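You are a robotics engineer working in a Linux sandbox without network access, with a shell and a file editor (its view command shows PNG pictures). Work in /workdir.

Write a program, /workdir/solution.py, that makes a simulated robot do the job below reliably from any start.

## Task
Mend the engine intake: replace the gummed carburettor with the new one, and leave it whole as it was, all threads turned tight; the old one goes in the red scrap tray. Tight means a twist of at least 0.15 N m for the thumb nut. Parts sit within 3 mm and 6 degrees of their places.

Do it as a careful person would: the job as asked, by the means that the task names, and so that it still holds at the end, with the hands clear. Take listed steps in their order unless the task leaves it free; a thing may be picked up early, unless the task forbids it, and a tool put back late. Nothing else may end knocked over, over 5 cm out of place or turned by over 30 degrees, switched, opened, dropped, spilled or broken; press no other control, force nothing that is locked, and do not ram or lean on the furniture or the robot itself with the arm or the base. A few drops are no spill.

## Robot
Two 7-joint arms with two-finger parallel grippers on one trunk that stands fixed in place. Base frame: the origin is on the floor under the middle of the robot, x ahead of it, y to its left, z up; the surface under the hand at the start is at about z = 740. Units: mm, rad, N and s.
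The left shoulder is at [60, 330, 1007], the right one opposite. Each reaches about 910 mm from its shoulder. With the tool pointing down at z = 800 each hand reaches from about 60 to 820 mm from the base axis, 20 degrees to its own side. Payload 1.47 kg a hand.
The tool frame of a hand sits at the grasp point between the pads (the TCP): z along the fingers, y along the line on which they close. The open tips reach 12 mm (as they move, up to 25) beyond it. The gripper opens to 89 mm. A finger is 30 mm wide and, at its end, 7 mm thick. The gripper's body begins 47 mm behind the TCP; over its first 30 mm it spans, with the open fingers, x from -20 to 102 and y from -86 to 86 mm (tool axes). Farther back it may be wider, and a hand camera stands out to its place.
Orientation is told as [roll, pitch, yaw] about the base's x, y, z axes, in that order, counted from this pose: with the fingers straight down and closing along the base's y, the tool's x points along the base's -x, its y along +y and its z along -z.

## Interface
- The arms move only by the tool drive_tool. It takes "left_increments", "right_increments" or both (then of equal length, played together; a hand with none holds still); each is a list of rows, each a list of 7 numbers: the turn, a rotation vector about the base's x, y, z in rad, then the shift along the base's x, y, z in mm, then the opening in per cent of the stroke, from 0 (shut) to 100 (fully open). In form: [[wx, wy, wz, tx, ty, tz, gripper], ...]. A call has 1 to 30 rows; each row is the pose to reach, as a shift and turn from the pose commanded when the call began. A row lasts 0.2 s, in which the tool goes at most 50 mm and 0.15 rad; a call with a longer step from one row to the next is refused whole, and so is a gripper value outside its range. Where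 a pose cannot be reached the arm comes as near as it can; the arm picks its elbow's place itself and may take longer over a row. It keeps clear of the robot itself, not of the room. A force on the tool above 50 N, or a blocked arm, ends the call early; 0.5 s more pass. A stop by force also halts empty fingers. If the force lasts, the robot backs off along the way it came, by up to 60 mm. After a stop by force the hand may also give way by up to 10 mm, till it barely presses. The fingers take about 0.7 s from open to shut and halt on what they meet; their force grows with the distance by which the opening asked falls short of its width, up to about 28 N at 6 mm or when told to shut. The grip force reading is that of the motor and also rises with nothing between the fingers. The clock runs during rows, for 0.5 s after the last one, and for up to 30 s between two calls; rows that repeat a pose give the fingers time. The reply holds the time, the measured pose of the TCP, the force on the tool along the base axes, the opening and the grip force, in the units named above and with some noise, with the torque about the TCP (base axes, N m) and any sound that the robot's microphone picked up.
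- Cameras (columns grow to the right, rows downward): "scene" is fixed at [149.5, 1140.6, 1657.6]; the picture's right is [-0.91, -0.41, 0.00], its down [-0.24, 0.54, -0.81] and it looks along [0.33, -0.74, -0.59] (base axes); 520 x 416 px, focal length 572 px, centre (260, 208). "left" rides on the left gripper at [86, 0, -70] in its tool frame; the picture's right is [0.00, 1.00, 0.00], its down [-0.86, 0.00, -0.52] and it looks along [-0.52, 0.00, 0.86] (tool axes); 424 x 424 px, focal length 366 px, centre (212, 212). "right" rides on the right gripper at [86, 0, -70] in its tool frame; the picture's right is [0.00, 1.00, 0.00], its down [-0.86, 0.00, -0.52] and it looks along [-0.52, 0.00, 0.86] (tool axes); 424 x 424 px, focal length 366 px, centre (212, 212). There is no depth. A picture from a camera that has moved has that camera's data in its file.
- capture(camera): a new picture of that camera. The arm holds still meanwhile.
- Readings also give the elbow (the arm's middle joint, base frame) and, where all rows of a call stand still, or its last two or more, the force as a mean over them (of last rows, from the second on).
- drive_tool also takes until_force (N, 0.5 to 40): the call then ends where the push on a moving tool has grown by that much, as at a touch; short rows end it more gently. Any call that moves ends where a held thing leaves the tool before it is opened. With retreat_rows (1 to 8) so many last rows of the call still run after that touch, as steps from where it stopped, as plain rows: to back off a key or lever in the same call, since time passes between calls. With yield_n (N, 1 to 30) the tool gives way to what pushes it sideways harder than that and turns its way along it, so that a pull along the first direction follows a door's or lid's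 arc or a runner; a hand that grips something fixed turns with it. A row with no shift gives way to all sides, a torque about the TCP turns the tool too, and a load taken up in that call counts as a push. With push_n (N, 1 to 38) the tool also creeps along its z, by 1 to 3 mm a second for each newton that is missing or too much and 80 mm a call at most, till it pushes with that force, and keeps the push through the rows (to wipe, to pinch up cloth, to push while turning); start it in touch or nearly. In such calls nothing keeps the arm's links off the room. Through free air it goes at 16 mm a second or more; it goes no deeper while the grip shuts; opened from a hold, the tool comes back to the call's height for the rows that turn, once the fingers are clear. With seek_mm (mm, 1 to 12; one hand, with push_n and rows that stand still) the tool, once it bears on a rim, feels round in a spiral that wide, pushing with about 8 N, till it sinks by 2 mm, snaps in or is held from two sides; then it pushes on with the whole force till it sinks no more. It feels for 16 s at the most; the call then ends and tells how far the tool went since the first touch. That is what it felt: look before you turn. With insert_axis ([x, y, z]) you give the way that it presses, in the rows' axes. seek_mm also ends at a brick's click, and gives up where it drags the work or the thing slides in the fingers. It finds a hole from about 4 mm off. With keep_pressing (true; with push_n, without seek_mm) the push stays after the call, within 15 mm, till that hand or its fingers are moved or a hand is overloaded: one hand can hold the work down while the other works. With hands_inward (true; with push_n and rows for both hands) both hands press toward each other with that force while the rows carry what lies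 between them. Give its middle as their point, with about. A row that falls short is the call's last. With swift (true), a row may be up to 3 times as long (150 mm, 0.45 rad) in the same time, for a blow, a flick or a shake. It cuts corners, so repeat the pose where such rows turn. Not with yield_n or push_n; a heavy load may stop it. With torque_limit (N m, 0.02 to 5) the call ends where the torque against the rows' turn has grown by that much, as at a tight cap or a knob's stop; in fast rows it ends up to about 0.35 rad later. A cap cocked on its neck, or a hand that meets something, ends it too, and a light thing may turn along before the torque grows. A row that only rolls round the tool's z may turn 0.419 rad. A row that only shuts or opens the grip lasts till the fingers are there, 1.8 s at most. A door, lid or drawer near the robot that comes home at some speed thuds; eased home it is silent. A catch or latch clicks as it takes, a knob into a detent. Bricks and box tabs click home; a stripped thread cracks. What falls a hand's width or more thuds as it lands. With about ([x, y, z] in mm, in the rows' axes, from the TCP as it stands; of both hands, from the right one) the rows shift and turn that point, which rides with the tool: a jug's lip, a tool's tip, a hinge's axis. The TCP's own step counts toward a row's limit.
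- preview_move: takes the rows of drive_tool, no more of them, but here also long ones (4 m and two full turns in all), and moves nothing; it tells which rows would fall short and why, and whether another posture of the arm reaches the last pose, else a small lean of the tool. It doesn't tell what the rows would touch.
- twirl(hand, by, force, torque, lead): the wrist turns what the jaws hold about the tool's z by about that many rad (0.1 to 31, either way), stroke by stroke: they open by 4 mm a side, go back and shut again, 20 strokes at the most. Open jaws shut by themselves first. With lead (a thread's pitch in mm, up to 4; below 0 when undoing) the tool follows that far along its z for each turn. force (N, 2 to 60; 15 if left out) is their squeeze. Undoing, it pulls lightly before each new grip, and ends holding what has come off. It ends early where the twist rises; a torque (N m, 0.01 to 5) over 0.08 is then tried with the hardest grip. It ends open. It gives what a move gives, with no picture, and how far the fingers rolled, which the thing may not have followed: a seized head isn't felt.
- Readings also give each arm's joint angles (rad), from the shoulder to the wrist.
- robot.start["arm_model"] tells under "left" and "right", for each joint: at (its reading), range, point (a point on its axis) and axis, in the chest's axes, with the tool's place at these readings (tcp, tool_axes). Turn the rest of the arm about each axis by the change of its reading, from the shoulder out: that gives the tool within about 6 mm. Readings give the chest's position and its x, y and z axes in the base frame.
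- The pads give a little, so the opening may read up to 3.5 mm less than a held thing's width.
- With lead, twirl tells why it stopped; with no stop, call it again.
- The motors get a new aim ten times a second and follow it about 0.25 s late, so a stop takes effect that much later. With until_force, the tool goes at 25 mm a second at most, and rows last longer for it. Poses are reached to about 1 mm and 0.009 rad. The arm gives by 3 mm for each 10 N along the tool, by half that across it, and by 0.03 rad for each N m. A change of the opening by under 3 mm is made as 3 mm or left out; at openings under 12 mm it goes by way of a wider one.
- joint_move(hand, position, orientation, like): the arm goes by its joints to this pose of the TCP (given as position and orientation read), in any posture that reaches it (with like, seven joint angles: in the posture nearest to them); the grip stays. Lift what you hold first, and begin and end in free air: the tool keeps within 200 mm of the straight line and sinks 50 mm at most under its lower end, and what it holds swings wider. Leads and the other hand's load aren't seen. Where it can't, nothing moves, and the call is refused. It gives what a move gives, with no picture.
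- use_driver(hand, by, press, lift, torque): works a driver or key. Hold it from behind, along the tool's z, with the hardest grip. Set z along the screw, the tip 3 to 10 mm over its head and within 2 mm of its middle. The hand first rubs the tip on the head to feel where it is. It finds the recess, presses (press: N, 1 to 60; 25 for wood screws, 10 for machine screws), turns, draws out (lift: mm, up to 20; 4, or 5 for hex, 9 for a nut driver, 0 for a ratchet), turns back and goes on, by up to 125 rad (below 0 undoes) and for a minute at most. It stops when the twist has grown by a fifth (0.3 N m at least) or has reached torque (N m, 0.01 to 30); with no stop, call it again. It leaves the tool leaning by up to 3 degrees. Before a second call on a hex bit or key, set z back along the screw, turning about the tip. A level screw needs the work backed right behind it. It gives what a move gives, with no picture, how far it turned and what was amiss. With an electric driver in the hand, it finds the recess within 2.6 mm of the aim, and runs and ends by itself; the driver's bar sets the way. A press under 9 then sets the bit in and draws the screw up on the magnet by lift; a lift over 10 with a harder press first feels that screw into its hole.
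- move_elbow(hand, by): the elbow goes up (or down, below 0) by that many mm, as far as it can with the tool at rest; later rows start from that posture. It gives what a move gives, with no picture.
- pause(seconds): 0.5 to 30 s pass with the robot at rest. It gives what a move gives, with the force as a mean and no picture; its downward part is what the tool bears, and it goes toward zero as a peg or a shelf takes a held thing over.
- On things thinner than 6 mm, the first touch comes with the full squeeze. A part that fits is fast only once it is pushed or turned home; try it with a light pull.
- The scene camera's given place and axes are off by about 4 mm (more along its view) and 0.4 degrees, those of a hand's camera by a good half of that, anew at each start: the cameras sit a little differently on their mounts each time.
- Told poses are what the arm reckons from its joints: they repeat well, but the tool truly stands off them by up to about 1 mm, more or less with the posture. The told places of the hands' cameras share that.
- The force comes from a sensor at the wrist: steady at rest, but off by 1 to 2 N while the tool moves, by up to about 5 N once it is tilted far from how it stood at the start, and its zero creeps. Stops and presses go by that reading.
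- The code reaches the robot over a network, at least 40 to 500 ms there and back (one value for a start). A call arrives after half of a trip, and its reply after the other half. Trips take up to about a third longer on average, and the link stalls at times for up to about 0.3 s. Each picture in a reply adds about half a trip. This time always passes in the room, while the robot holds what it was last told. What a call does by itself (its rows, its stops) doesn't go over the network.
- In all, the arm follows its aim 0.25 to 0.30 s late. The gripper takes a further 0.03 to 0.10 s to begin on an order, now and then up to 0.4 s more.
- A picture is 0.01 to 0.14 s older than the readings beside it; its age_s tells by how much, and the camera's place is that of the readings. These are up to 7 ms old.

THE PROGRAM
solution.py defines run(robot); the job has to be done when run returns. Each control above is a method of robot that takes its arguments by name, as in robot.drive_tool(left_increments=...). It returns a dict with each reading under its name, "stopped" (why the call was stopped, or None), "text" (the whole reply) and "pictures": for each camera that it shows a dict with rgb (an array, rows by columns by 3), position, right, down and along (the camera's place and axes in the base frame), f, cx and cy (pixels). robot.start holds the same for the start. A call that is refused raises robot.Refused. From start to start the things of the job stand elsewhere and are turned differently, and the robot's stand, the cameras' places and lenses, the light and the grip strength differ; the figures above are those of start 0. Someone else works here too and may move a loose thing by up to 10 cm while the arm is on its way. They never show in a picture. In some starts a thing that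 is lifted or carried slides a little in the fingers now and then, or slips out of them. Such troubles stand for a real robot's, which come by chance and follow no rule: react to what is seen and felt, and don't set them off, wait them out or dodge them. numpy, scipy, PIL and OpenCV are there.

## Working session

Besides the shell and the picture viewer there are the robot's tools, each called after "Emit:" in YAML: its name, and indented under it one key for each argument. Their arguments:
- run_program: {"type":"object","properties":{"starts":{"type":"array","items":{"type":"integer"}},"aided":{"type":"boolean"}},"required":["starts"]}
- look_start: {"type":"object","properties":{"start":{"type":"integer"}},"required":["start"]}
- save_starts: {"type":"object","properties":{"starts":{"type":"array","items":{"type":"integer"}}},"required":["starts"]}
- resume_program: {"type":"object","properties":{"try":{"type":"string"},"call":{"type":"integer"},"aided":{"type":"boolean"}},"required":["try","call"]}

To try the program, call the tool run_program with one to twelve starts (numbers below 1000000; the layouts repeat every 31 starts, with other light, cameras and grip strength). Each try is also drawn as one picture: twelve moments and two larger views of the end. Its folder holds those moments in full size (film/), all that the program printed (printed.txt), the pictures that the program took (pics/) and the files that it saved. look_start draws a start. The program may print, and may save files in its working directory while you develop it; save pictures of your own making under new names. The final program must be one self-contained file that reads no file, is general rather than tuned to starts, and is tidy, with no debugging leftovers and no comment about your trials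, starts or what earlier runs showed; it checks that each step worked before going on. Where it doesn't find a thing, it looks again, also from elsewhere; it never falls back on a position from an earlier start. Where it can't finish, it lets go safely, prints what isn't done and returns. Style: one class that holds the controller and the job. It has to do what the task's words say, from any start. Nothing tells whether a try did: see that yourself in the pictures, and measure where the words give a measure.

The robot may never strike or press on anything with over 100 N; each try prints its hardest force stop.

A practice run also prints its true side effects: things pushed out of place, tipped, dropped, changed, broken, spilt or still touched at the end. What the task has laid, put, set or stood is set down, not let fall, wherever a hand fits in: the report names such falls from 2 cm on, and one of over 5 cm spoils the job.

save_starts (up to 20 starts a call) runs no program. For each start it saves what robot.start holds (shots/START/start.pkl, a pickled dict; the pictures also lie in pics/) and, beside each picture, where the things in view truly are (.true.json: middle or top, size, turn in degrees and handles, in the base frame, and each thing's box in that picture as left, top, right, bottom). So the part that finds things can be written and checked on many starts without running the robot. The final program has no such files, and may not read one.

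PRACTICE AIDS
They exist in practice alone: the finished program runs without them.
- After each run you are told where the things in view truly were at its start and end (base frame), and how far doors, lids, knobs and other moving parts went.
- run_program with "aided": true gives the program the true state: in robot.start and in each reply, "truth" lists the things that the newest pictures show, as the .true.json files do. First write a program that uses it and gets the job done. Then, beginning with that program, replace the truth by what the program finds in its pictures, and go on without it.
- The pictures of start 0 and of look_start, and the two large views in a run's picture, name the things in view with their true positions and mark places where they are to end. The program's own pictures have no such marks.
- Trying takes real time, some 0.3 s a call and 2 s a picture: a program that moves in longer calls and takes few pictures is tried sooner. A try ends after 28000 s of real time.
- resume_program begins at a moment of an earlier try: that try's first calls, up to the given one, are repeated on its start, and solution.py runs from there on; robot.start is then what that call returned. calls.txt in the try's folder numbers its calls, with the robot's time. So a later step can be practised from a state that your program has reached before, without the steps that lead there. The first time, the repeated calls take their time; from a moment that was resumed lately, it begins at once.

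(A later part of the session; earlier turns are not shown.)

```bash
cd /workdir && cat dev/parts/c_vision.py
```

```text
# -------------------------------------------------------------------------------------- vision

WAYS = 8  # edge directions told apart in a search
NEAR, FAR, WIDE = 180, 1000, 800  # the bounds of the area in which things are looked for


def make_view(picture):
    """A picture with its camera, its colour classes and the strength and direction of its edges."""
    rgb = picture["rgb"].astype(np.float32)
    red, green, blue = cv2.GaussianBlur(rgb, (0, 0), 0.8).transpose(2, 0, 1)
    total = red + green + blue + 30
    warm, yellow = (red - green) / total, (green - blue) / total
    grey = (abs(warm) < 0.06) & (abs(yellow) < 0.045)
    colours = np.array([(warm > 0.07) & (yellow < 0.45 * warm),
                        (warm < -0.025) & (yellow > 0) & (yellow < 0.035 - 0.4 * warm),
                        grey & (total > 240),
                        (abs(red - green) < 14 + 0.02 * total) & (abs(yellow) < 0.045) & (total < 420),
                        (warm > 0.01) & (yellow > 0.03) & (yellow > 0.45 * warm),
                        (warm < -0.02) & (yellow > 0.02 - 0.3 * warm) & (blue > red),
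                        (yellow > 0.08) & (abs(warm) < 0.5 * yellow)], np.float32)
    for lettered in (RED, GREEN):
        colours[lettered] = cv2.morphologyEx(colours[lettered], cv2.MORPH_CLOSE, np.ones((7, 7)))
    tone = cv2.GaussianBlur(np.log(rgb + 40), (0, 0), 0.8)
    dx, dy = (cv2.Scharr(tone, -1, *order) / 32 for order in ((1, 0), (0, 1)))
    camera = np.eye(4)
    axes = np.array([picture[name] for name in ("right", "down", "along")]).T
    camera[:3, :3] = Rotation.from_matrix(axes).as_matrix()
    camera[:3, 3] = picture["position"]
    return SimpleNamespace(pose=camera, f=picture["f"], colours=colours,
                           centre=np.array([picture["cx"], picture["cy"]]) - 0.5,
                           slope=np.dstack([(dx * dx).sum(2), (dx * dy).sum(2), (dy * dy).sum(2)]))


def pixels(view, points):
    """Where points, given in the camera's frame, show in the picture."""
    return points[..., :2] / np.maximum(points[..., 2:], 1) * view.f + view.centre


def in_picture(view, at):
    return ((at > 1) & (at < np.array(view.slope.shape[1::-1]) - 2)).all(-1)


def read_layers(view, layers, layer, at, outside):
    inside = in_picture(view, at)
    column, row = np.moveaxis((at * inside[..., None] + 0.5).astype(int), -1, 0)
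    return np.where(inside, layers[layer, row, column], outside)


def contrast(slope, across):
    """The contrast of an edge that is crossed in the given direction; 1 is just a clear one."""
    xx, xy, yy = np.moveaxis(slope, -1, 0)
    x, y = across[..., 0], across[..., 1]
    square = np.maximum(xx * x * x + 2 * xy * x * y + yy * y * y, 0)
    return np.sqrt(square * (square / np.maximum(xx + yy, square + 1e-9)) ** 3) / 0.04


def saturated(value):
    return value ** 2 / (1 + value ** 2)


def project_edges(view, edges, turn, shift):
    """The pixels of edge points and the directions in which the edges are crossed there."""
    place, way, _ = np.moveaxis(edges @ turn.T, 1, 0)
    place = place + shift[..., None, :]
    at = pixels(view, place)
    return at, unit(pixels(view, place + 0.1 * way) - at)[..., ::-1] * (1, -1)


def colour_match(view, form, turn, shift, visible):
    """The share of a part's visible spots that have their colour."""
    at = pixels(view, form.spots[:, :3] @ turn.T + shift[..., None, :])
    match = read_layers(view, view.colours, form.spots[:, 3].astype(int), at, 0.5)
    return dot(match, visible) / np.maximum(visible.sum(-1), 1)


def nearest_edges(view, form, seen, reach):
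    """For a part at a pose in the camera's frame: the picture's edge next to each of its own."""
    edges = form.edges[shown(form, inv(seen)[:3, 3])[:len(form.edges)]]
    at, across = project_edges(view, edges, seen[:3, :3], seen[:3, 3])
    inside = in_picture(view, at)
    steps = np.arange(-2.5 * reach - 0.5, 2.5 * reach + 0.6, 0.5)
    line = (at[:, None] + across[:, None] * steps[:, None]).astype(np.float32)
    sharp = contrast(cv2.remap(view.slope, line, None, cv2.INTER_CUBIC), across[:, None])
    before, here, after = sharp[:, :-2], sharp[:, 1:-1], sharp[:, 2:]
    offset = steps[1:-1] + 0.25 * (after - before) / np.maximum(2 * here - before - after, 1e-6)
    peak = (here >= before) & (here > after)
    weight = peak * saturated(here / reach ** 0.5) * np.exp(-0.5 * np.minimum((offset / reach) ** 2, 50))
    best = np.arange(len(at)), weight.argmax(1)
    target = at + across * (offset * peak)[best][:, None]
    return edges[inside, 0], target[inside], across[inside], weight[best][inside]


def fit(form, views, model, spread, reach):
    """Adjust parameters, each expected within its spread, till a part's edges meet the pictures'.

    model(parameters) gives the part's pose in the frame of each view's camera. Returns the
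    parameters and the share of the edges that were found.
    """
    spread = np.array(spread, float)
    values = np.zeros(len(spread))
    for width in np.r_[np.geomspace(max(reach, 1), 1, 7), 1, 1]:
        matches = [nearest_edges(view, form, seen, width)
                   for view, seen in zip(views, model(values * spread))]

        def misfit(trial):
            errors = [trial * 0.7 * width]
            for view, seen, match in zip(views, model(trial * spread), matches):
                points, target, across, weight = match
                errors.append(dot(pixels(view, apply(seen, points)) - target, across) * np.sqrt(weight))
            return np.concatenate(errors)

        now = misfit(values)
        slopes = np.array([misfit(values + step) - now for step in np.eye(len(values)) * 1e-3])
        values = values - np.linalg.lstsq(slopes.T * 1e3, now, rcond=None)[0]
    weights = np.concatenate([match[3] for match in matches])
    return values * spread, weights.sum() / max(len(weights), 50)


def refine(view, form, guess, spread, reach):
    """A part's pose near a guess, and a score from 0 to 1 for its edges and colours.

    The spread tells how far it may be off: three turns and three shifts in the base frame.
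    """
    to_camera = inv(view.pose)
    way, edges = fit(form, [view], lambda values: [to_camera @ moved(guess, values)], spread, reach)
    seen = to_camera @ moved(guess, way)
    visible = shown(form, inv(seen)[:3, 3])[len(form.edges):]
    colours = colour_match(view, form, seen[:3, :3], seen[:3, 3], visible)
    return moved(guess, way), edges * (0.4 + 0.6 * colours)


def sight_lines(turn, shifts):
    """For a part at some places in the camera's frame: the index into its list of visible points."""
    x, y, z = (-shifts @ turn).T
    return (np.round(np.arctan2(np.hypot(x, y), z) / SIGHT_STEP).astype(int),
            np.round(np.arctan2(y, x) / SIGHT_STEP).astype(int))


def recognise(view, form, poses, offsets, step, spread):
    """Try some poses of a part, each shifted by all offsets. Returns the best few with their scores."""
    to_camera, count = inv(view.pose), len(form.edges)
    offsets = offsets @ to_camera[:3, :3].T
    trials = [(seen[:3, :3], offsets + seen[:3, 3]) for seen in to_camera @ np.array(poses)]
    colour = np.array([colour_match(view, form, *trial, form.shown[..., count:][sight_lines(*trial)])
                       * in_picture(view, pixels(view, trial[1])) for trial in trials])
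    likely = colour >= np.clip(colour.max(initial=0) - 0.35, 0.3, 0.5)
    if not likely.any():
        return []
    slack = max(step * view.f / np.median(trials[0][1][likely.any(0), 2]), 2)
    angles = np.arange(WAYS) * np.pi / WAYS
    layers = np.array([cv2.dilate(saturated(contrast(view.slope, across)).astype(np.float32),
                                  np.ones((int(slack / 1.5) * 2 + 1,) * 2))
                       for across in np.c_[np.cos(angles), np.sin(angles)]])
    layers -= 0.6 * layers.mean(0)
    score = np.full(colour.shape, -1.0)
    for index, (turn, shifts) in enumerate(trials):
        chosen = np.flatnonzero(likely[index])
        visible = form.shown[..., :count:2][sight_lines(turn, shifts[chosen])]
        at, across = project_edges(view, form.edges[::2][visible.any(0)], turn, shifts[chosen])
        way = np.round(np.arctan2(across[..., 1], across[..., 0]) * WAYS / np.pi).astype(int) % WAYS
        edges = dot(read_layers(view, layers, way, at, 0.15), visible[:, visible.any(0)])
        score[index, chosen] = edges / np.maximum(visible.sum(1), 1) + 0.4 * colour[index, chosen]
    found = []
    while len(found) < 8 and score.max() > 0:
        index, place = np.unravel_index(score.argmax(), score.shape)
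        seen = np.eye(4)
        seen[:3, :3], seen[:3, 3] = trials[index][0], trials[index][1][place]
        found.append(refine(view, form, view.pose @ seen, spread, slack))
        similar = [np.trace(turn.T @ seen[:3, :3]) > 2.75 for turn, _ in trials]
        score[np.ix_(similar, norm(offsets - offsets[place], axis=1) < 2.5 * step)] = -1
    return found


def find_resting(view, form, rests, middle, radius, taken=(), play=1.0):
    """Look for a part in any of some resting poses round a point, but off the taken points."""
    size, level = form.box[1, 0], apply(rests[0], form.box.mean(0))[2]
    grain = norm(view.pose[:3, 3] - (*middle, level)) / view.f
    step = max(1.2 + 0.07 * size, 2 * grain)
    steps = np.arange(-radius, radius + 1, step)
    offsets = np.array(np.meshgrid(steps + middle[0], steps + middle[1], 0.0)).reshape(3, -1).T
    offsets = offsets[(offsets[:, 0] > NEAR) & (offsets[:, 0] < FAR) & (abs(offsets[:, 1]) < WIDE)]
    for point in taken:
        offsets = offsets[norm(offsets[:, :2] - point, axis=1) > 18]
    seen = apply(inv(view.pose), offsets + (0, 0, level))
    table = view.colours[TEAL].astype(np.uint8)
    depths = np.array([cv2.distanceTransform(mask, cv2.DIST_L2, 3) for mask in (table, 1 - table)])
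    inside, outside = (read_layers(view, depths, layer, pixels(view, seen), np.inf) * seen[:, 2] / view.f
                       for layer in (0, 1))
    offsets = offsets[(seen[:, 2] > 20) & (inside < 0.5 * size) & (outside < size + max(200 - radius, 40))]
    poses = []
    for rest in rests:
        period = form.period if abs(rest[2, 2]) > 0.99 else 2 * np.pi
        poses += [upright(yaw=yaw) @ rest for yaw in np.arange(0, max(period - 0.01, 0.01), np.pi / 18)]
    return recognise(view, form, poses, offsets, step, (1e-6, 1e-6, 0.3, 20, 20, play))


def best_of(candidates):
    return max(candidates, key=lambda candidate: candidate[1], default=(None, 0.0))


def find_held(view, form, tool, expected):
    """Look for a part between the pads, where it may have slid and swung from its expected pose."""
    spread = (0.1, 0.1, 0.1, 5, 5, 5)
    found = refine(view, form, expected, spread, 3)
    if norm((inv(expected) @ found[0])[2, :2]) < 0.04:
        found = refine(view, form, expected, (1e-6, 1e-6, 0.1, 5, 5, 2), 3)
    if found[1] > 0.65:
        return found
    slides = list(product(np.arange(-12, 13, 1.5), (-1.5, 0, 1.5), np.arange(-6, 16, 1.5)))
    swings = [expected @ pose(turn=tool[:3, 1] @ expected[:3, :3] * swing)
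              for swing in np.arange(-10, 11) * 0.05]
    return best_of([found, *recognise(view, form, swings, slides @ tool[:3, :3].T, 1.2, spread)])
```

```bash
cd /workdir && cat dev/parts/d_arms.py
```

```text
# ---------------------------------------------------------------------------------------- arms

STROKE = 89.0
UPPER_ARM, FOREARM, HAND, WRIST_OFFSET = 297.7, 351.1, 247.0, 76.0
REACH = 636.0  # from the shoulder to the wrist, a little short of full stretch
ROLL = 2.8  # the usable range of the last joint, either way
INBOARD = 340.0  # up to here to either side, the elbow stays away from what stands next to the robot
PARKING = np.array([280.0, 350.0])  # where the left hand waits; the right one waits opposite
GRIPPER_CORNERS = np.array([*product((-20, 102), (-86, 86), (-47,)), (-57, -20, -80), (-57, 20, -80)])


def make_arm(start, name, side):
    shoulder = np.array(start["arm_model"][name]["point"][0]) @ np.array(start["chest axes"])
    return SimpleNamespace(name=name, side=side, shoulder=shoulder + start["chest position"],
                           opening=STROKE, load=None, held=STROKE, parked=False)


def wrist_of(arm, tool):
    """The wrist's place as seen from the shoulder, and the way in which the hand stands off it.

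    That is the way of the forearm, taken across the fingers; its length tells how bent the wrist is.
    """
    fingers = tool[..., :3, 2]
    hub = tool[..., :3, 3] - HAND * fingers - arm.shoulder
    spoke = hub * (1, 1, 0)
    for _ in range(3):
        wrist = hub - WRIST_OFFSET * unit(spoke)
        span = np.clip(norm(wrist, axis=-1, keepdims=True), 100, REACH)
        drop = np.arccos((FOREARM ** 2 + span ** 2 - UPPER_ARM ** 2) / (2 * FOREARM * span)) + 0.223
        slope = np.maximum(np.arccos(-unit(wrist)[..., 2:]) - drop, 0.25)
        forearm = np.concatenate([unit(hub[..., :2]) * np.sin(slope), -np.cos(slope)], -1)
        spoke = forearm - dot(forearm, fingers)[..., None] * fingers
    return hub - WRIST_OFFSET * unit(spoke), spoke


def roll_of(arm, tool):
    """The angle of the last joint at a pose of the tool."""
    _, spoke = wrist_of(arm, tool)
    return arm.side * np.arctan2(dot(spoke, tool[..., :3, 1]), dot(spoke, tool[..., :3, 0]))


def rolled_to(arm, tool, roll):
    """The pose turned about the fingers till the last joint is at an angle."""
    return tool @ upright(yaw=arm.side * (roll_of(arm, tool) - roll))


def pointing_down(arm, point, roll):
    return rolled_to(arm, pose(point) @ DOWN, roll)


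def posture(arm, tool):
    """Rough joint angles for a pose of the tool, with the elbow straight above the arm's line."""
    wrist, _ = wrist_of(arm, tool)
    span = min(norm(wrist), REACH)
    lift = np.arccos((UPPER_ARM ** 2 + span ** 2 - FOREARM ** 2) / (2 * UPPER_ARM * span))
    bend = np.arccos((span ** 2 - UPPER_ARM ** 2 - FOREARM ** 2) / (2 * UPPER_ARM * FOREARM))
    shoulder, elbow = np.arccos(wrist[2] / norm(wrist)) - lift - 0.172, bend + 0.395
    lean = np.arcsin(tool[:2, 2] @ unit(wrist[:2]))
    return [-arm.side * np.arctan2(wrist[1], wrist[0]), shoulder, 0.0, elbow, 0.0,
            np.pi - lean - shoulder - elbow, roll_of(arm, tool)]


def strain(arm, tool):
    """How awkward a pose of the tool is for an arm: 0 at best, infinite if it is out of the question.

    Fingers that lean across the arm's plane make the elbow swing out.
    """
    wrist, spoke = wrist_of(arm, tool)
    span, lean, ahead = norm(wrist, axis=-1), tilt_of(tool @ DOWN), unit(wrist * (1, 1, 0))
    roll, bend = abs(roll_of(arm, tool)) + 0.3 * lean, dot(spoke, ahead)
    across = abs(np.cross(ahead, tool[..., :3, 2])[..., 2])
    cost = (0.05 * roll + 2 * np.maximum(roll - 2.3, 0) + 2 * lean * (1 + lean) + 12 * across ** 2
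            + np.maximum(abs(span - 475) - 125, 0) * np.where(span > 475, 1, lean) / 40
            + 5 * np.maximum(0.4 - bend, 0) + np.maximum(arm.side * tool[..., 1, 3] - INBOARD, 0) / 100)
    cramped = (norm(wrist[..., :2], axis=-1) < 150) | (bend < 0.1) | (across > 0.4)
    in_the_way = norm(tool[..., :2, 3] - PARKING * (1, -arm.side), axis=-1) < 230
    return np.where((span > REACH) | cramped | in_the_way | (roll > ROLL + 0.05), np.inf, cost)


def within_reach(arm, tool):
    """The pose itself, or the nearest one toward the shoulder that the arm reaches."""
    for _ in range(150):
        if norm(wrist_of(arm, tool)[0]) <= REACH:
            break
        tool = upright(*3 * unit(arm.shoulder[:2] - tool[:2, 3])) @ tool
    return tool


def lean_of(tool):
    """The turn that takes fingers which point straight down to those of a pose."""
    return unit(np.cross(tool[:3, 2], (0, 0, 1))) * tilt_of(tool @ DOWN)


def leaned(tool, lean):
    return moved(tool, np.r_[lean, 0, 0, 0])


def path_between(arm, start, goal):
    """Poses along the straight line between two, turning the way that the last joint allows."""
    ends = []
    for tool, roll in ((start, arm.roll), (goal, roll_of(arm, goal))):
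        roll += wrap(roll_of(arm, leaned(tool, -lean_of(tool))) - roll)
        ends.append(np.r_[tool[:3, 3], lean_of(tool), roll])
    change = ends[1] - ends[0]
    count = int(max(norm(change[:3]) / 25, norm(change[3:]) / 0.11 + norm(change[:2]) / 50)) + 2
    return [leaned(pointing_down(arm, step[:3], step[6]), step[3:6]) for step in np.linspace(*ends, count)]


def opening_for(width):
    return np.minimum(width + 20, STROKE)


def tips_at(opening):
    """How far the finger tips reach beyond the TCP."""
    return np.sqrt(55 ** 2 - (opening / 2 - 9) ** 2) - 30


def underside(tool, width):
    """The height of the hand's lowest point; the gripper's body counts with a margin."""
    x, y, z = np.moveaxis(tool[..., 2, :3], -1, 0)
    fingers = z * tips_at(width) - 15 * abs(x) - (width / 2 + 8) * abs(y)
    return tool[..., 2, 3] + np.minimum(fingers, (tool[..., 2, :3] @ GRIPPER_CORNERS.T).min(-1) - 8)


def clearance(arm, tool, width, points):
    """The distance to the nearest point from the forearm and the hand as it closes on a width."""
    x, y, z = np.moveaxis(apply(inv(tool), points).astype(np.float32), -1, 0)
    y, width = abs(y), np.float32(width)[..., None]
    outside = opening_for(width) / 2 + np.where(z < -15, 20, 8)
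    gaps = [np.maximum.reduce([abs(x) - 15, width / 2 - y, y - outside, z - tips_at(width), -47 - z]),
            np.maximum.reduce([x - 102, np.where(z < -77, -60, -20) - x, y - 86, z + 47, -300 - z])]
    wrist, spoke = wrist_of(arm, tool)
    outward = arm.side * unit(np.cross(spoke, tool[..., :3, 2]))  # the forearm's end bulges that way
    links = ((wrist, 70), (wrist + 42 * outward, 54), (0.82 * wrist + 20 * outward + (0, 0, 25), 70))
    gaps += [norm(points - arm.shoulder - link[..., None, :], axis=-1) - radius for link, radius in links]
    return np.minimum.reduce(gaps).min(-1, initial=200)


# --------------------------------------------------------------------------------------- parts

# Heights over the top of the air cleaner.
PASSAGE, NUT_TOP, STUD_TOP, CARBURETTOR_TOP, TABLE_TOP = 130.0, 18.0, 7.5, -44.0, -170.0
THREAD = 6.0  # how far a nut rides up its stud before it is free
PITCH = 1.0
TIGHT = 0.25  # N m
NUT_GRIP = upright(z=11) @ DOWN

ENGINE_POINTS = np.array([*product(np.linspace(-46, 46, 7), (-32, 32), (-108, -135)),
                          *product((-46, 46), (-16, 0, 16), (-108, -135)),
                          *product((-30, -15, 0, 15, 30), (-55, 55), (-122,)),
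                          *product((0,), (-70, 70), (-128,)),
                          *product(np.linspace(-85, 85, 9), np.linspace(-60, 60, 7), (-168,)),
                          *product(STUDS, (0,), np.linspace(-94, STUD_TOP, 8))])


def grips_round(frame, width, depth, effort=0.0, leans=np.arange(36) * np.pi / 18, slide=0.0):
    """Ways to grip across the y axis of a frame, with the tips so deep beyond its origin.

    Each has the tool's pose in the part's frame, the width between the pads and how much less it
    is liked than the best.
    """
    tips = pose((slide, 0, depth - tips_at(width)))
    return [(frame @ pose(turn=(0, lean, 0)) @ upright(yaw=yaw) @ DOWN @ tips, width, effort)
            for lean in leans for yaw in (0, np.pi)]


def nut_grips():
    return [grip for yaw in np.arange(6) * np.pi / 6 for slide in (0, -6, 6)
            for grip in grips_round(upright(z=-6.5, yaw=yaw), 24.7, 7.4, abs(slide) / 12, slide=slide)]


def carburettor_grips():
    """By the ears of the top flange or of both, by the flanges' faces, and over the bowl."""
    far_out = np.radians([-50, -45, -40, -30, 30, 40, 45, 50])
    return [*grips_round(upright(z=-3, yaw=np.pi / 2), 72, 6, leans=np.arange(-3, 4) * np.pi / 18),
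            *grips_round(upright(z=-25, yaw=np.pi / 2), 72, 20, 0.7),
            *grips_round(upright(z=-10, yaw=np.pi / 2), 72, 14, 2.0),
            *grips_round(upright(z=-40, yaw=np.pi / 2), 72, 14, 2.0),
            *grips_round(pose((0, 0, -25), (np.pi / 2, 0, 0)), 50, 8, 1.0),
            *grips_round(upright(0, -9, -25), 68, 14, 4.0),
            *(grip for skew in (-0.5, -0.33, 0.33, 0.5)
              for grip in grips_round(upright(0, -9, -25, skew), 70, 10, 4 + 6 * abs(skew), far_out))]


def side_grips(width, depth):
    return grips_round(np.eye(4), width, depth, leans=(0,))


def grip_table(grips):
    return np.array(grips, [("pose", float, (4, 4)), ("width", float), ("effort", float)])


def make_part(name, forms, grips, squeeze=0.0):
    """A loose thing that looks like one of some shapes. The fingers are told to shut to squeeze."""
    return SimpleNamespace(name=name, forms=forms, form=forms[0], grips=grip_table(grips),
                           squeeze=squeeze, pose=None, seat=None, lost=True, mounted=False)


def heights_of(form, place):
    """The heights of a shape's lowest and highest points."""
    heights = apply(place, form.corners)[:, 2]
    return heights.min(), heights.max()


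def alike(found, known, period):
    """Of the poses that look the same as the one found, the one turned most like a known pose."""
    if known is None or found[:3, 2] @ known[:3, 2] < 0.9:
        return found
    turn = yaw_of(inv(found) @ known)
    return found @ upright(yaw=round(turn / period) * period if period else turn)
```

```bash
cd /workdir && sed -n 1,420p dev/parts/e_job.py
```

```text
# ----------------------------------------------------------------------------------------- job

LIKELY, SURE = 0.33, 0.45  # the scores that are worth a close look, and that count as a sighting
REGRIP = 4.0  # the cost of setting a part down and taking it anew
SURVEY = np.array([(420, 110), (420, 340), (720, 400), (720, 130),
                   (720, -130), (720, -400), (420, -340), (420, -110)])
CELL = 10.0
CELLS = np.stack(np.mgrid[NEAR:FAR:CELL, -WIDE:WIDE + 1:CELL], -1)


class IntakeRepair:
    """Drives the robot and does the job.

    A step that goes wrong raises RuntimeError and is tried again; a thing that is nowhere to be
    found raises LookupError, which ends the job.
    """

    def __init__(self, robot):
        self.robot = robot
        self.arms = [make_arm(robot.start, "left", 1), make_arm(robot.start, "right", -1)]
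        self.note(robot.start)
        self.first_views = [make_view(robot.start["pictures"][name]) for name in ("scene", "left", "right")]
        for arm, view in zip(self.arms, self.first_views[1:]):
            arm.aim, arm.mount = arm.tool, inv(arm.tool) @ view.pose
        self.main = self.arms[0]  # the arm that works on the engine
        self.engine = None  # the pose of the air cleaner when it is fitted
        self.table = 740.0
        self.bare = np.zeros(CELLS.shape[:2], bool)  # where the table was seen to be free
        for view in self.first_views:
            self.map_table(view)
        self.surveyed = False
        self.arrived, self.blocked, self.bumps = True, False, 0

        self.nuts = [make_part(f"{which} thumb nut", [NUT], nut_grips()) for which in ("first", "second")]
        self.old = make_part("gummed carburettor", [OLD_CARBURETTOR], carburettor_grips())
        self.new = make_part("new carburettor", [NEW_CARBURETTOR], carburettor_grips())
        self.tray = make_part("scrap tray", [TRAY], [])
        self.cleaner = make_part("air cleaner", [CLEANER], side_grips(59.5, 47.5))
        # The pieces of the air cleaner are handled singly only if it comes apart.
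        self.cover = make_part("air cleaner cover", [shape([COVER], np.pi)], side_grips(59.5, 30))
        self.base = make_part("filter base", STACKS, side_grips(59.5, 47.5))
        self.filters = [make_part("paper element", [shape([ELEMENT], np.pi)], side_grips(42.2, 22)),
                        make_part("foam ring", [shape([FOAM], np.pi)], side_grips(50.5, 26), 48)]
        self.parts = [*self.nuts, self.old, self.new, self.tray,
                      self.cleaner, self.cover, self.base, *self.filters]

    # ---------------------------------------------------------------------------------- moving

    def note(self, reply):
        for arm in self.arms:
            turn = Rotation.from_euler("xyz", reply[arm.name + "_orientation"]).as_rotvec()
            arm.tool = pose(reply[arm.name + "_position"], turn) @ DOWN
            arm.force = reply[arm.name + "_force"][2]
            arm.twist = reply[arm.name + "_wrist_torque"][2]
            arm.width = reply[arm.name + "_grip_width"]
            arm.roll = reply[arm.name + "_joint angles"][6]

    def call(self, arm, aim, control, **arguments):
        """Run one control that takes an arm to an aim. Returns whether it was stopped early."""
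        try:
            reply = getattr(self.robot, control)(**arguments)
        except self.robot.Refused as refusal:
            raise RuntimeError(f"the robot refused a move ({refusal})") from refusal
        self.note(reply)
        self.blocked = "blocked" in str(reply["stopped"])
        self.arrived = not reply["stopped"] and agree(arm.tool, aim, 8, 0.1)
        arm.aim = aim if self.arrived and "push_n" not in arguments else arm.tool
        if arm.load and arm.width < arm.held - 8:
            part, arm.load = arm.load, None
            part.pose, part.lost, part.mounted = arm.tool @ inv(arm.grip), True, False
            raise RuntimeError(f"the {part.name} slipped out of the fingers")
        return bool(reply["stopped"])

    def drive(self, arm, steps, **options):
        """Play rows, each a turn and a shift from the arm's aim."""
        rows = [[*map(float, step), float(arm.opening) / STROKE * 100] for step in steps]
        options[arm.name + "_increments"] = rows
        return self.call(arm, moved(arm.aim, rows[-1][:6]), "drive_tool", **options)

    def follow(self, arm, poses, **options):
        """Pass through poses, one a row. Returns whether the arm was stopped."""
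        for first in range(0, len(poses), 20):
            stopped = self.drive(arm, [way_between(arm.aim, each) for each in poses[first:][:20]], **options)
            if not self.arrived:
                return stopped
        return False

    def move(self, arm, goal, step=25.0, **options):
        """Go straight to a pose, by so many mm a row. Returns whether the arm was stopped."""
        return self.follow(arm, steps_between(arm.aim, goal, step, 0.14), **options)

    def check_way(self, stopped):
        """Count a stop where the way should have been free."""
        if stopped:
            self.bumps += 1
            raise RuntimeError("the arm was stopped on its way")

    def reach(self, arm, goal, **options):
        """Go straight to a pose where nothing should be met."""
        self.move(arm, goal, **options)
        if not self.arrived:
            self.check_way(self.blocked)
            raise RuntimeError("the hand didn't get where it was sent")

    def settle(self, arm, goal):
        """Take out what is left sideways between the measured pose and the goal."""
        for _ in range(4):
            if apart(arm.tool, goal) > 0.5:
                self.move(arm, upright(*0.6 * (goal - arm.tool)[:2, 3]) @ arm.aim)

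    def feel_down(self, arm, goal, force):
        """Go down till a touch that is expected at the goal. Returns the height left over it."""
        if not self.move(arm, raised(goal, 6), until_force=force + 3):
            self.move(arm, raised(goal, -10), step=1.2, until_force=force)
        return arm.tool[2, 3] - goal[2, 3]

    def carry(self, arm, goal):
        """Take the load to a pose or over it, as low as what stands on the way allows."""
        obstacles = self.obstacles(but=arm.load)
        path = path_between(arm, arm.aim, self.cleared(arm, goal, obstacles))
        first, last = path[0][2, 3], path[-1][2, 3]
        heights = [self.cleared(arm, raised(tool, min(first, last) - tool[2, 3]), obstacles)[2, 3]
                   for tool in path]
        heights[0], heights[-1] = max(heights[0], first), last
        heights = np.minimum(np.maximum.accumulate(heights), np.maximum.accumulate(heights[::-1])[::-1])
        path = [within_reach(arm, raised(tool, height - tool[2, 3]))
                for tool, height in zip(path, maximum_filter1d(heights, 3))]
        self.check_way(self.follow(arm, [step for ends in zip([arm.aim, *path], path)
                                         for step in steps_between(*ends, 30, 0.115)]))
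        if not self.arrived:
            self.reach(arm, self.passage(arm, arm.tool @ upright(yaw=0.1 * arm.side * arm.roll)))
            self.swing(arm, self.passage(arm, path[-1]))
            self.reach(arm, path[-1])

    def turn(self, arm, angle, rise=0.0, axis=None, step=0.41, **options):
        """Turn the tool about an upright axis, its own unless another is given."""
        lever = np.zeros(3) if axis is None else arm.aim[:3, 3] - axis
        shares = np.linspace(0, 1, int(abs(angle) / step) + 2)[1:]
        return self.drive(arm, [(0, 0, share * angle,
                                 *apply(upright(z=share * rise, yaw=share * angle), lever) - lever)
                                for share in shares], **options)

    def set_fingers(self, arm, opening):
        arm.opening = opening
        self.drive(arm, [np.zeros(6)])

    def rest(self, arm):
        self.call(arm, arm.aim, "pause", seconds=0.5)

    def passage(self, arm, tool):
        """The pose over a given one from which the hand clears all on the table."""
        height = self.table - TABLE_TOP + PASSAGE
        return within_reach(arm, raised(tool, max(height - tool[2, 3], 0)))

    def swing(self, arm, goal):
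        """Rise to the height of passage and go over to a pose up there."""
        if arm.aim[2, 3] < self.passage(arm, arm.aim)[2, 3] - 5:
            self.check_way(self.move(arm, self.passage(arm, arm.aim), step=35))
        angles = Rotation.from_matrix((goal @ DOWN)[:3, :3]).as_euler("xyz")
        self.check_way(self.call(arm, goal, "joint_move", hand=arm.name, position=goal[:3, 3].tolist(),
                                 orientation=angles.tolist(), like=list(map(float, posture(arm, goal)))))

    def park(self, arm):
        if not arm.parked:
            self.swing(arm, upright(*PARKING * (1, arm.side), self.table + 400, 1.5 * arm.side) @ DOWN)
            arm.parked = True

    def go_to(self, arm, tool, opening):
        """Bring an empty hand to a pose from above, with the other arm out of the way."""
        for other in self.arms:
            if other is not arm:
                self.park(other)
        arm.parked = False
        self.swing(arm, self.passage(arm, tool))
        arm.opening = opening
        self.reach(arm, within_reach(arm, tool))

    # ---------------------------------------------------------------------------------- seeing

    def look(self, arm):
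        self.rest(arm)
        view = make_view(self.robot.capture(camera=arm.name)["pictures"][arm.name])
        view.pose = arm.tool @ arm.mount
        self.map_table(view)
        return view

    def look_at_scene(self):
        for arm in self.arms:
            self.park(arm)
        view = make_view(self.robot.capture(camera="scene")["pictures"]["scene"])
        self.map_table(view)
        return view

    def looks_at(self, point, height):
        """Pictures of a point by the nearer hand from about so high over it, the best side first."""
        arm = min(self.arms, key=lambda each: norm(point - each.shoulder))
        obstacles, options = self.obstacles(), []
        for roll in (-2.5, -0.85, 0.85, 2.5):
            tool = pointing_down(arm, point + (0, 0, height), roll) @ pose((0.6 * height - 44, 0, 0))
            tool = within_reach(arm, self.cleared(arm, tool, obstacles, 35))
            x, y, depth = apply(inv(tool @ arm.mount), point)
            options.append((np.hypot(x, y) / depth + depth / 500 + 0.05 * strain(arm, tool), tool))
        for cost, tool in sorted(options, key=lambda option: option[0]):
            if cost < np.inf:
                self.go_to(arm, tool, STROKE)
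                yield self.look(arm)

    def wide_views(self, last=None):
        """Pictures, one after another, of the table round a place and then of all of it."""
        if last is not None:
            yield from islice(self.looks_at(np.r_[last[:2, 3], self.table], 300), 1)
        yield self.look_at_scene()
        for point in SURVEY if last is None else sorted(SURVEY, key=lambda each: norm(each - last[:2, 3])):
            yield from islice(self.looks_at(np.r_[point, self.table], 300), 1)
        if last is not None:
            yield from islice(self.looks_at(np.r_[self.engine[:2, 3], self.table], 300), 4)

    def survey(self):
        """Look over all of the table for free room, unless that has been done."""
        if not self.surveyed:
            self.surveyed = True
            for _ in self.wide_views():
                pass

    def map_table(self, view):
        cells = apply(inv(view.pose), np.dstack([CELLS, np.full(CELLS.shape[:2], self.table)]))
        self.bare |= read_layers(view, view.colours, TEAL, pixels(view, cells), 0) > 0

    def doubt_table(self, point):
        self.bare &= norm(CELLS - point, axis=2) > 80

    def on_engine(self, place):
        return apart(place, self.engine) < 65 and place[2, 3] > self.table + 100

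    def floor_at(self, part, place):
        """The height of what a part rests on at a place."""
        x, y, _ = (inv(self.engine) @ place)[:3, 3]
        if self.on_engine(place):
            on_stud = part.form is NUT and np.hypot(abs(x) - STUDS[1], y) < 6
            return heights_of(part.form, part.seat)[0] + THREAD * on_stud
        if part is not self.tray and self.in_tray(place):
            return self.table + 4
        return self.table + 6 * (abs(x) < 85 and abs(y) < 60)

    def in_tray(self, place):
        return not self.tray.lost and (abs((inv(self.tray.pose) @ place)[:2, 3]) < (72, 57)).all()

    def behind_engine(self, view, point):
        """Whether the cylinder head stands between a camera and a point."""
        line = point + np.arange(0, 150, 4)[:, None] * unit(view.pose[:3, 3] - point)
        return (abs(apply(inv(self.engine), line) - (0, 0, -137)) < (46, 32, 29)).all(1).any()

    def candidates(self, part, view, near, radius):
        """What may be a part round a place in a picture: (pose, score, shape), the best first."""
        floor = self.floor_at(part, near)
        twins = [other.pose[:2, 3] for other in self.parts
                 if other is not part and not other.lost and np.allclose(other.form.box, part.form.box)]
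        found = []
        for form in part.forms:
            rests = [raised(rest, floor) for rest in form.rests[:1 if part.pose is None else None]]
            found += [(*each, form) for each in find_resting(view, form, rests, near[:2, 3], radius, twins)]
        found = [each for each in found if not self.behind_engine(view, apply(each[0], each[2].box.mean(0)))]
        side_up = np.zeros(3) if part.lost else part.pose[2, :3]
        return sorted(found, key=lambda each: -each[1] * (1.1 if each[0][2, :3] @ side_up > 0.9 else 1))

    def sight(self, part, view, near, radius):
        """Note a part's pose if a close picture shows it round a place. Returns whether it does."""
        place, score, form = [*self.candidates(part, view, near, radius), (near, 0.0, part.form)][0]
        leaning, better = refine(view, form, place, (0.15, 0.15, 0.15, 5, 5, 5), 4)
        if better > 1.2 * score:
            place, score = leaning, better
        else:
            place = raised(place, self.floor_at(part, place) - heights_of(form, place)[0])
        part.lost = score < SURE
        if not part.lost:
            part.form, part.pose = form, alike(place, part.pose, form.period)
            part.mounted = (part.seat is not None
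                            and agree(alike(place, part.seat, form.period), part.seat, 5, 0.15))
        return not part.lost

    def look_for(self, part, near, radius=45, sides=1):
        """Take a close look round a place, from up to so many sides, for a part."""
        views = self.looks_at(apply(near, part.form.box.mean(0)), 110 + part.form.box[1, 0])
        return any(self.sight(part, view, near, radius) for view in islice(views, sides))

    def spot(self, part, views, decoys):
        """Take a close look at what may be a part in some wide pictures. Returns whether it is."""
        found, limit = [], len(decoys) + len(views) + 1
        for view in views:
            eye, along = view.pose[:3, 3], view.pose[:3, 2]
            distance = (self.table - eye[2]) / along[2]
            found += self.candidates(part, view, pose(eye + along * distance), min(0.8 * distance, 750))
        for place, score, _ in sorted(found, key=lambda each: -each[1]):
            if score > LIKELY and len(decoys) < limit and all(apart(place, each) > 30 for each in decoys):
                decoys.append(place)
                if self.look_for(part, place, sides=1 if score < SURE else 2):
                    return True
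        return False

    def search(self, part):
        """Look for a part where it was last, then everywhere. Returns whether it was found."""
        last, decoys = part.pose, []
        if last is not None and part.seat is not None and apart(last, self.engine) < 90:
            if self.look_for(part, raised(self.engine, part.seat[2, 3] - self.engine[2, 3]), 60, 2):
                return True
        views = self.wide_views(self.engine if last is None else last)
        return any(self.spot(part, [view], decoys) for view in views)

    def locate(self, part):
        if part.lost and not self.search(part):
            raise LookupError(f"the {part.name} is nowhere to be seen")

    def review(self, part):
        """Make sure that a part still is where it was, or find it anew."""
        if not part.lost:
            self.look_for(part, part.pose)
        self.locate(part)

    def check_grip(self, arm):
        """Measure how the held part now lies between the fingers."""
        view = self.look(arm)
        found, score = find_held(view, arm.load.form, arm.tool, arm.tool @ inv(arm.grip))
        if score < LIKELY:
            raise RuntimeError(f"the {arm.load.name} doesn't show between the fingers")
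        arm.grip = inv(found) @ arm.tool

    # -------------------------------------------------------------------------------- planning

    def obstacles(self, but=None):
        """Points on all known things, and high up over the parts of the table that were never seen."""
        things = [part for part in self.parts if not part.lost]
        hidden = CELLS[::2, ::2][cv2.erode(1 - self.bare.astype(np.uint8), np.ones((9, 9)))[::2, ::2] > 0]
        for part in things:
            hidden = hidden[norm(hidden - part.pose[:2, 3], axis=1) > 45 + 1.5 * part.form.box[1, 0]]
        points = [apply(part.pose, part.form.edges[::2, 0]) for part in things if part is not but]
        if self.engine is not None:
            hidden = hidden[norm(hidden - self.engine[:2, 3], axis=1) > 160]
            points.append(apply(self.engine, ENGINE_POINTS))
        layers = self.table + np.resize((265, 60, 265, 160), len(hidden))
        return np.vstack([*points, np.c_[hidden, layers]])

    def cleared(self, arm, tool, obstacles, margin=12):
        """A pose, raised till the hand and its load are clear of the table and of all on it."""
        obstacles = obstacles[norm(obstacles[:, :2] - tool[:2, 3], axis=1) < 420]
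        for _ in range(60):
            room = min(clearance(arm, tool, arm.held, obstacles), underside(tool, arm.held) - self.table)
            if arm.load:
                form, place = arm.load.form, tool @ inv(arm.grip)
                points = apply(inv(place), obstacles)
                room = min(room, heights_of(form, place)[0] - self.table,
                           np.maximum(form.box[0] - points, points - form.box[1]).max(1).min(initial=200))
            if room >= margin:
                break
            tool = raised(tool, 6)
        return tool

    def costs(self, place, grips, obstacles):
        """How awkward it is for each arm to hold a part at a place with each grip, if it can at all."""
        fitted, tools = self.on_engine(place), place @ grips["pose"]
        gap = underside(tools, grips["width"]) - self.table
        steep = (tilt_of(tools @ DOWN) < (0.15 if fitted else 1.25)) & (abs(tools[:, 2, 1]) < 0.25)
        obstacles = obstacles[norm(obstacles[:, :2] - place[:2, 3], axis=1) < 420]
        costs = np.full((len(self.arms), len(grips)), np.inf)
        for arm, row in zip(self.arms, costs):
            if arm is self.main or not fitted:
                cost = np.maximum(strain(arm, tools), strain(arm, raised(tools, 50))) + grips["effort"]
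                wrist = wrist_of(arm, tools)[0][:, 2] + arm.shoulder[2] - self.table
                able = steep & (gap > -4) & (wrist > 120) & (cost < np.inf)
                room = clearance(arm, tools[able], grips["width"][able], obstacles)
                cost = cost[able] + np.maximum(-gap[able], 0) + np.maximum(15 - room, 0) / 5
                row[able] = np.where(room > -3, cost, np.inf)
        return costs

    def free_spots(self, part):
        """For one spot of bare table after another, the poses in which a part can rest there.

        Roomy spots near the engine come first.
        """
        bare = cv2.morphologyEx(self.bare.astype(np.uint8), cv2.MORPH_CLOSE, np.ones((5, 5)))
        room = cv2.distanceTransform(np.pad(bare, 1), cv2.DIST_L2, 5)[1:-1, 1:-1] * CELL
        room = np.minimum(room, norm(CELLS - self.engine[:2, 3], axis=2) - 70)
        for other in self.parts:
            if other is not part and not other.lost:
                room = np.minimum(room, norm(CELLS - other.pose[:2, 3], axis=2) - other.form.box[1, 0] + 15)
        span = norm(CELLS - self.main.shoulder[:2], axis=2)
        merit = np.minimum(room, 125) - 0.15 * norm(CELLS - self.engine[:2, 3], axis=2)
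        awkward = (span < 330) | (span > 620) | (abs(CELLS[..., 1]) > INBOARD)
        merit[awkward | (room < part.form.box[1, 0] + 45)] = -np.inf
        while merit.max() > -np.inf:
            cell = CELLS[np.unravel_index(merit.argmax(), merit.shape)]
            merit[norm(CELLS - cell, axis=2) < 50] = -np.inf
            yield [upright(*cell, self.table, yaw) @ rest
                   for rest in part.form.rests for yaw in np.arange(12) * np.pi / 6]

    def plan(self, part, goals):
        """The arm, the grip and the next place for a part on its way to one of its goals.

        Without goals any free spot will do. Where no hand gets there in one go, or the part lies
        on its side, the next place is a free spot at which it is taken anew.
        """
        obstacles = self.obstacles(but=part)
        first, *last = (self.costs(place, part.grips, obstacles) for place in [part.pose, *goals])
        options = []
        if goals and tilt_of(part.pose) < 0.2 and (first + last).min() < np.inf:
            options.append((first + last, goals))
        elif first.min() < np.inf:
            for stops in self.free_spots(part):
                between = np.array([self.costs(stop, part.grips, obstacles) for stop in stops])
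                onward = (between + np.min(last, 0)).min((1, 2)) if goals else np.zeros(len(stops))
                onward[tilt_of(np.array(stops)) > 0.2] = np.inf
                for _ in range(4):
                    by_grip = (between + onward[:, None, None]).min(0)
                    onward = np.minimum(onward, (between + by_grip).min((1, 2)) + REGRIP)
                total = first + between + onward[:, None, None] + 0.4 * len(options)
                if total.min() < np.inf:
                    options.append((total, stops))
                if len(options) == 4:
                    break
        if not options:
            part.lost = True
```

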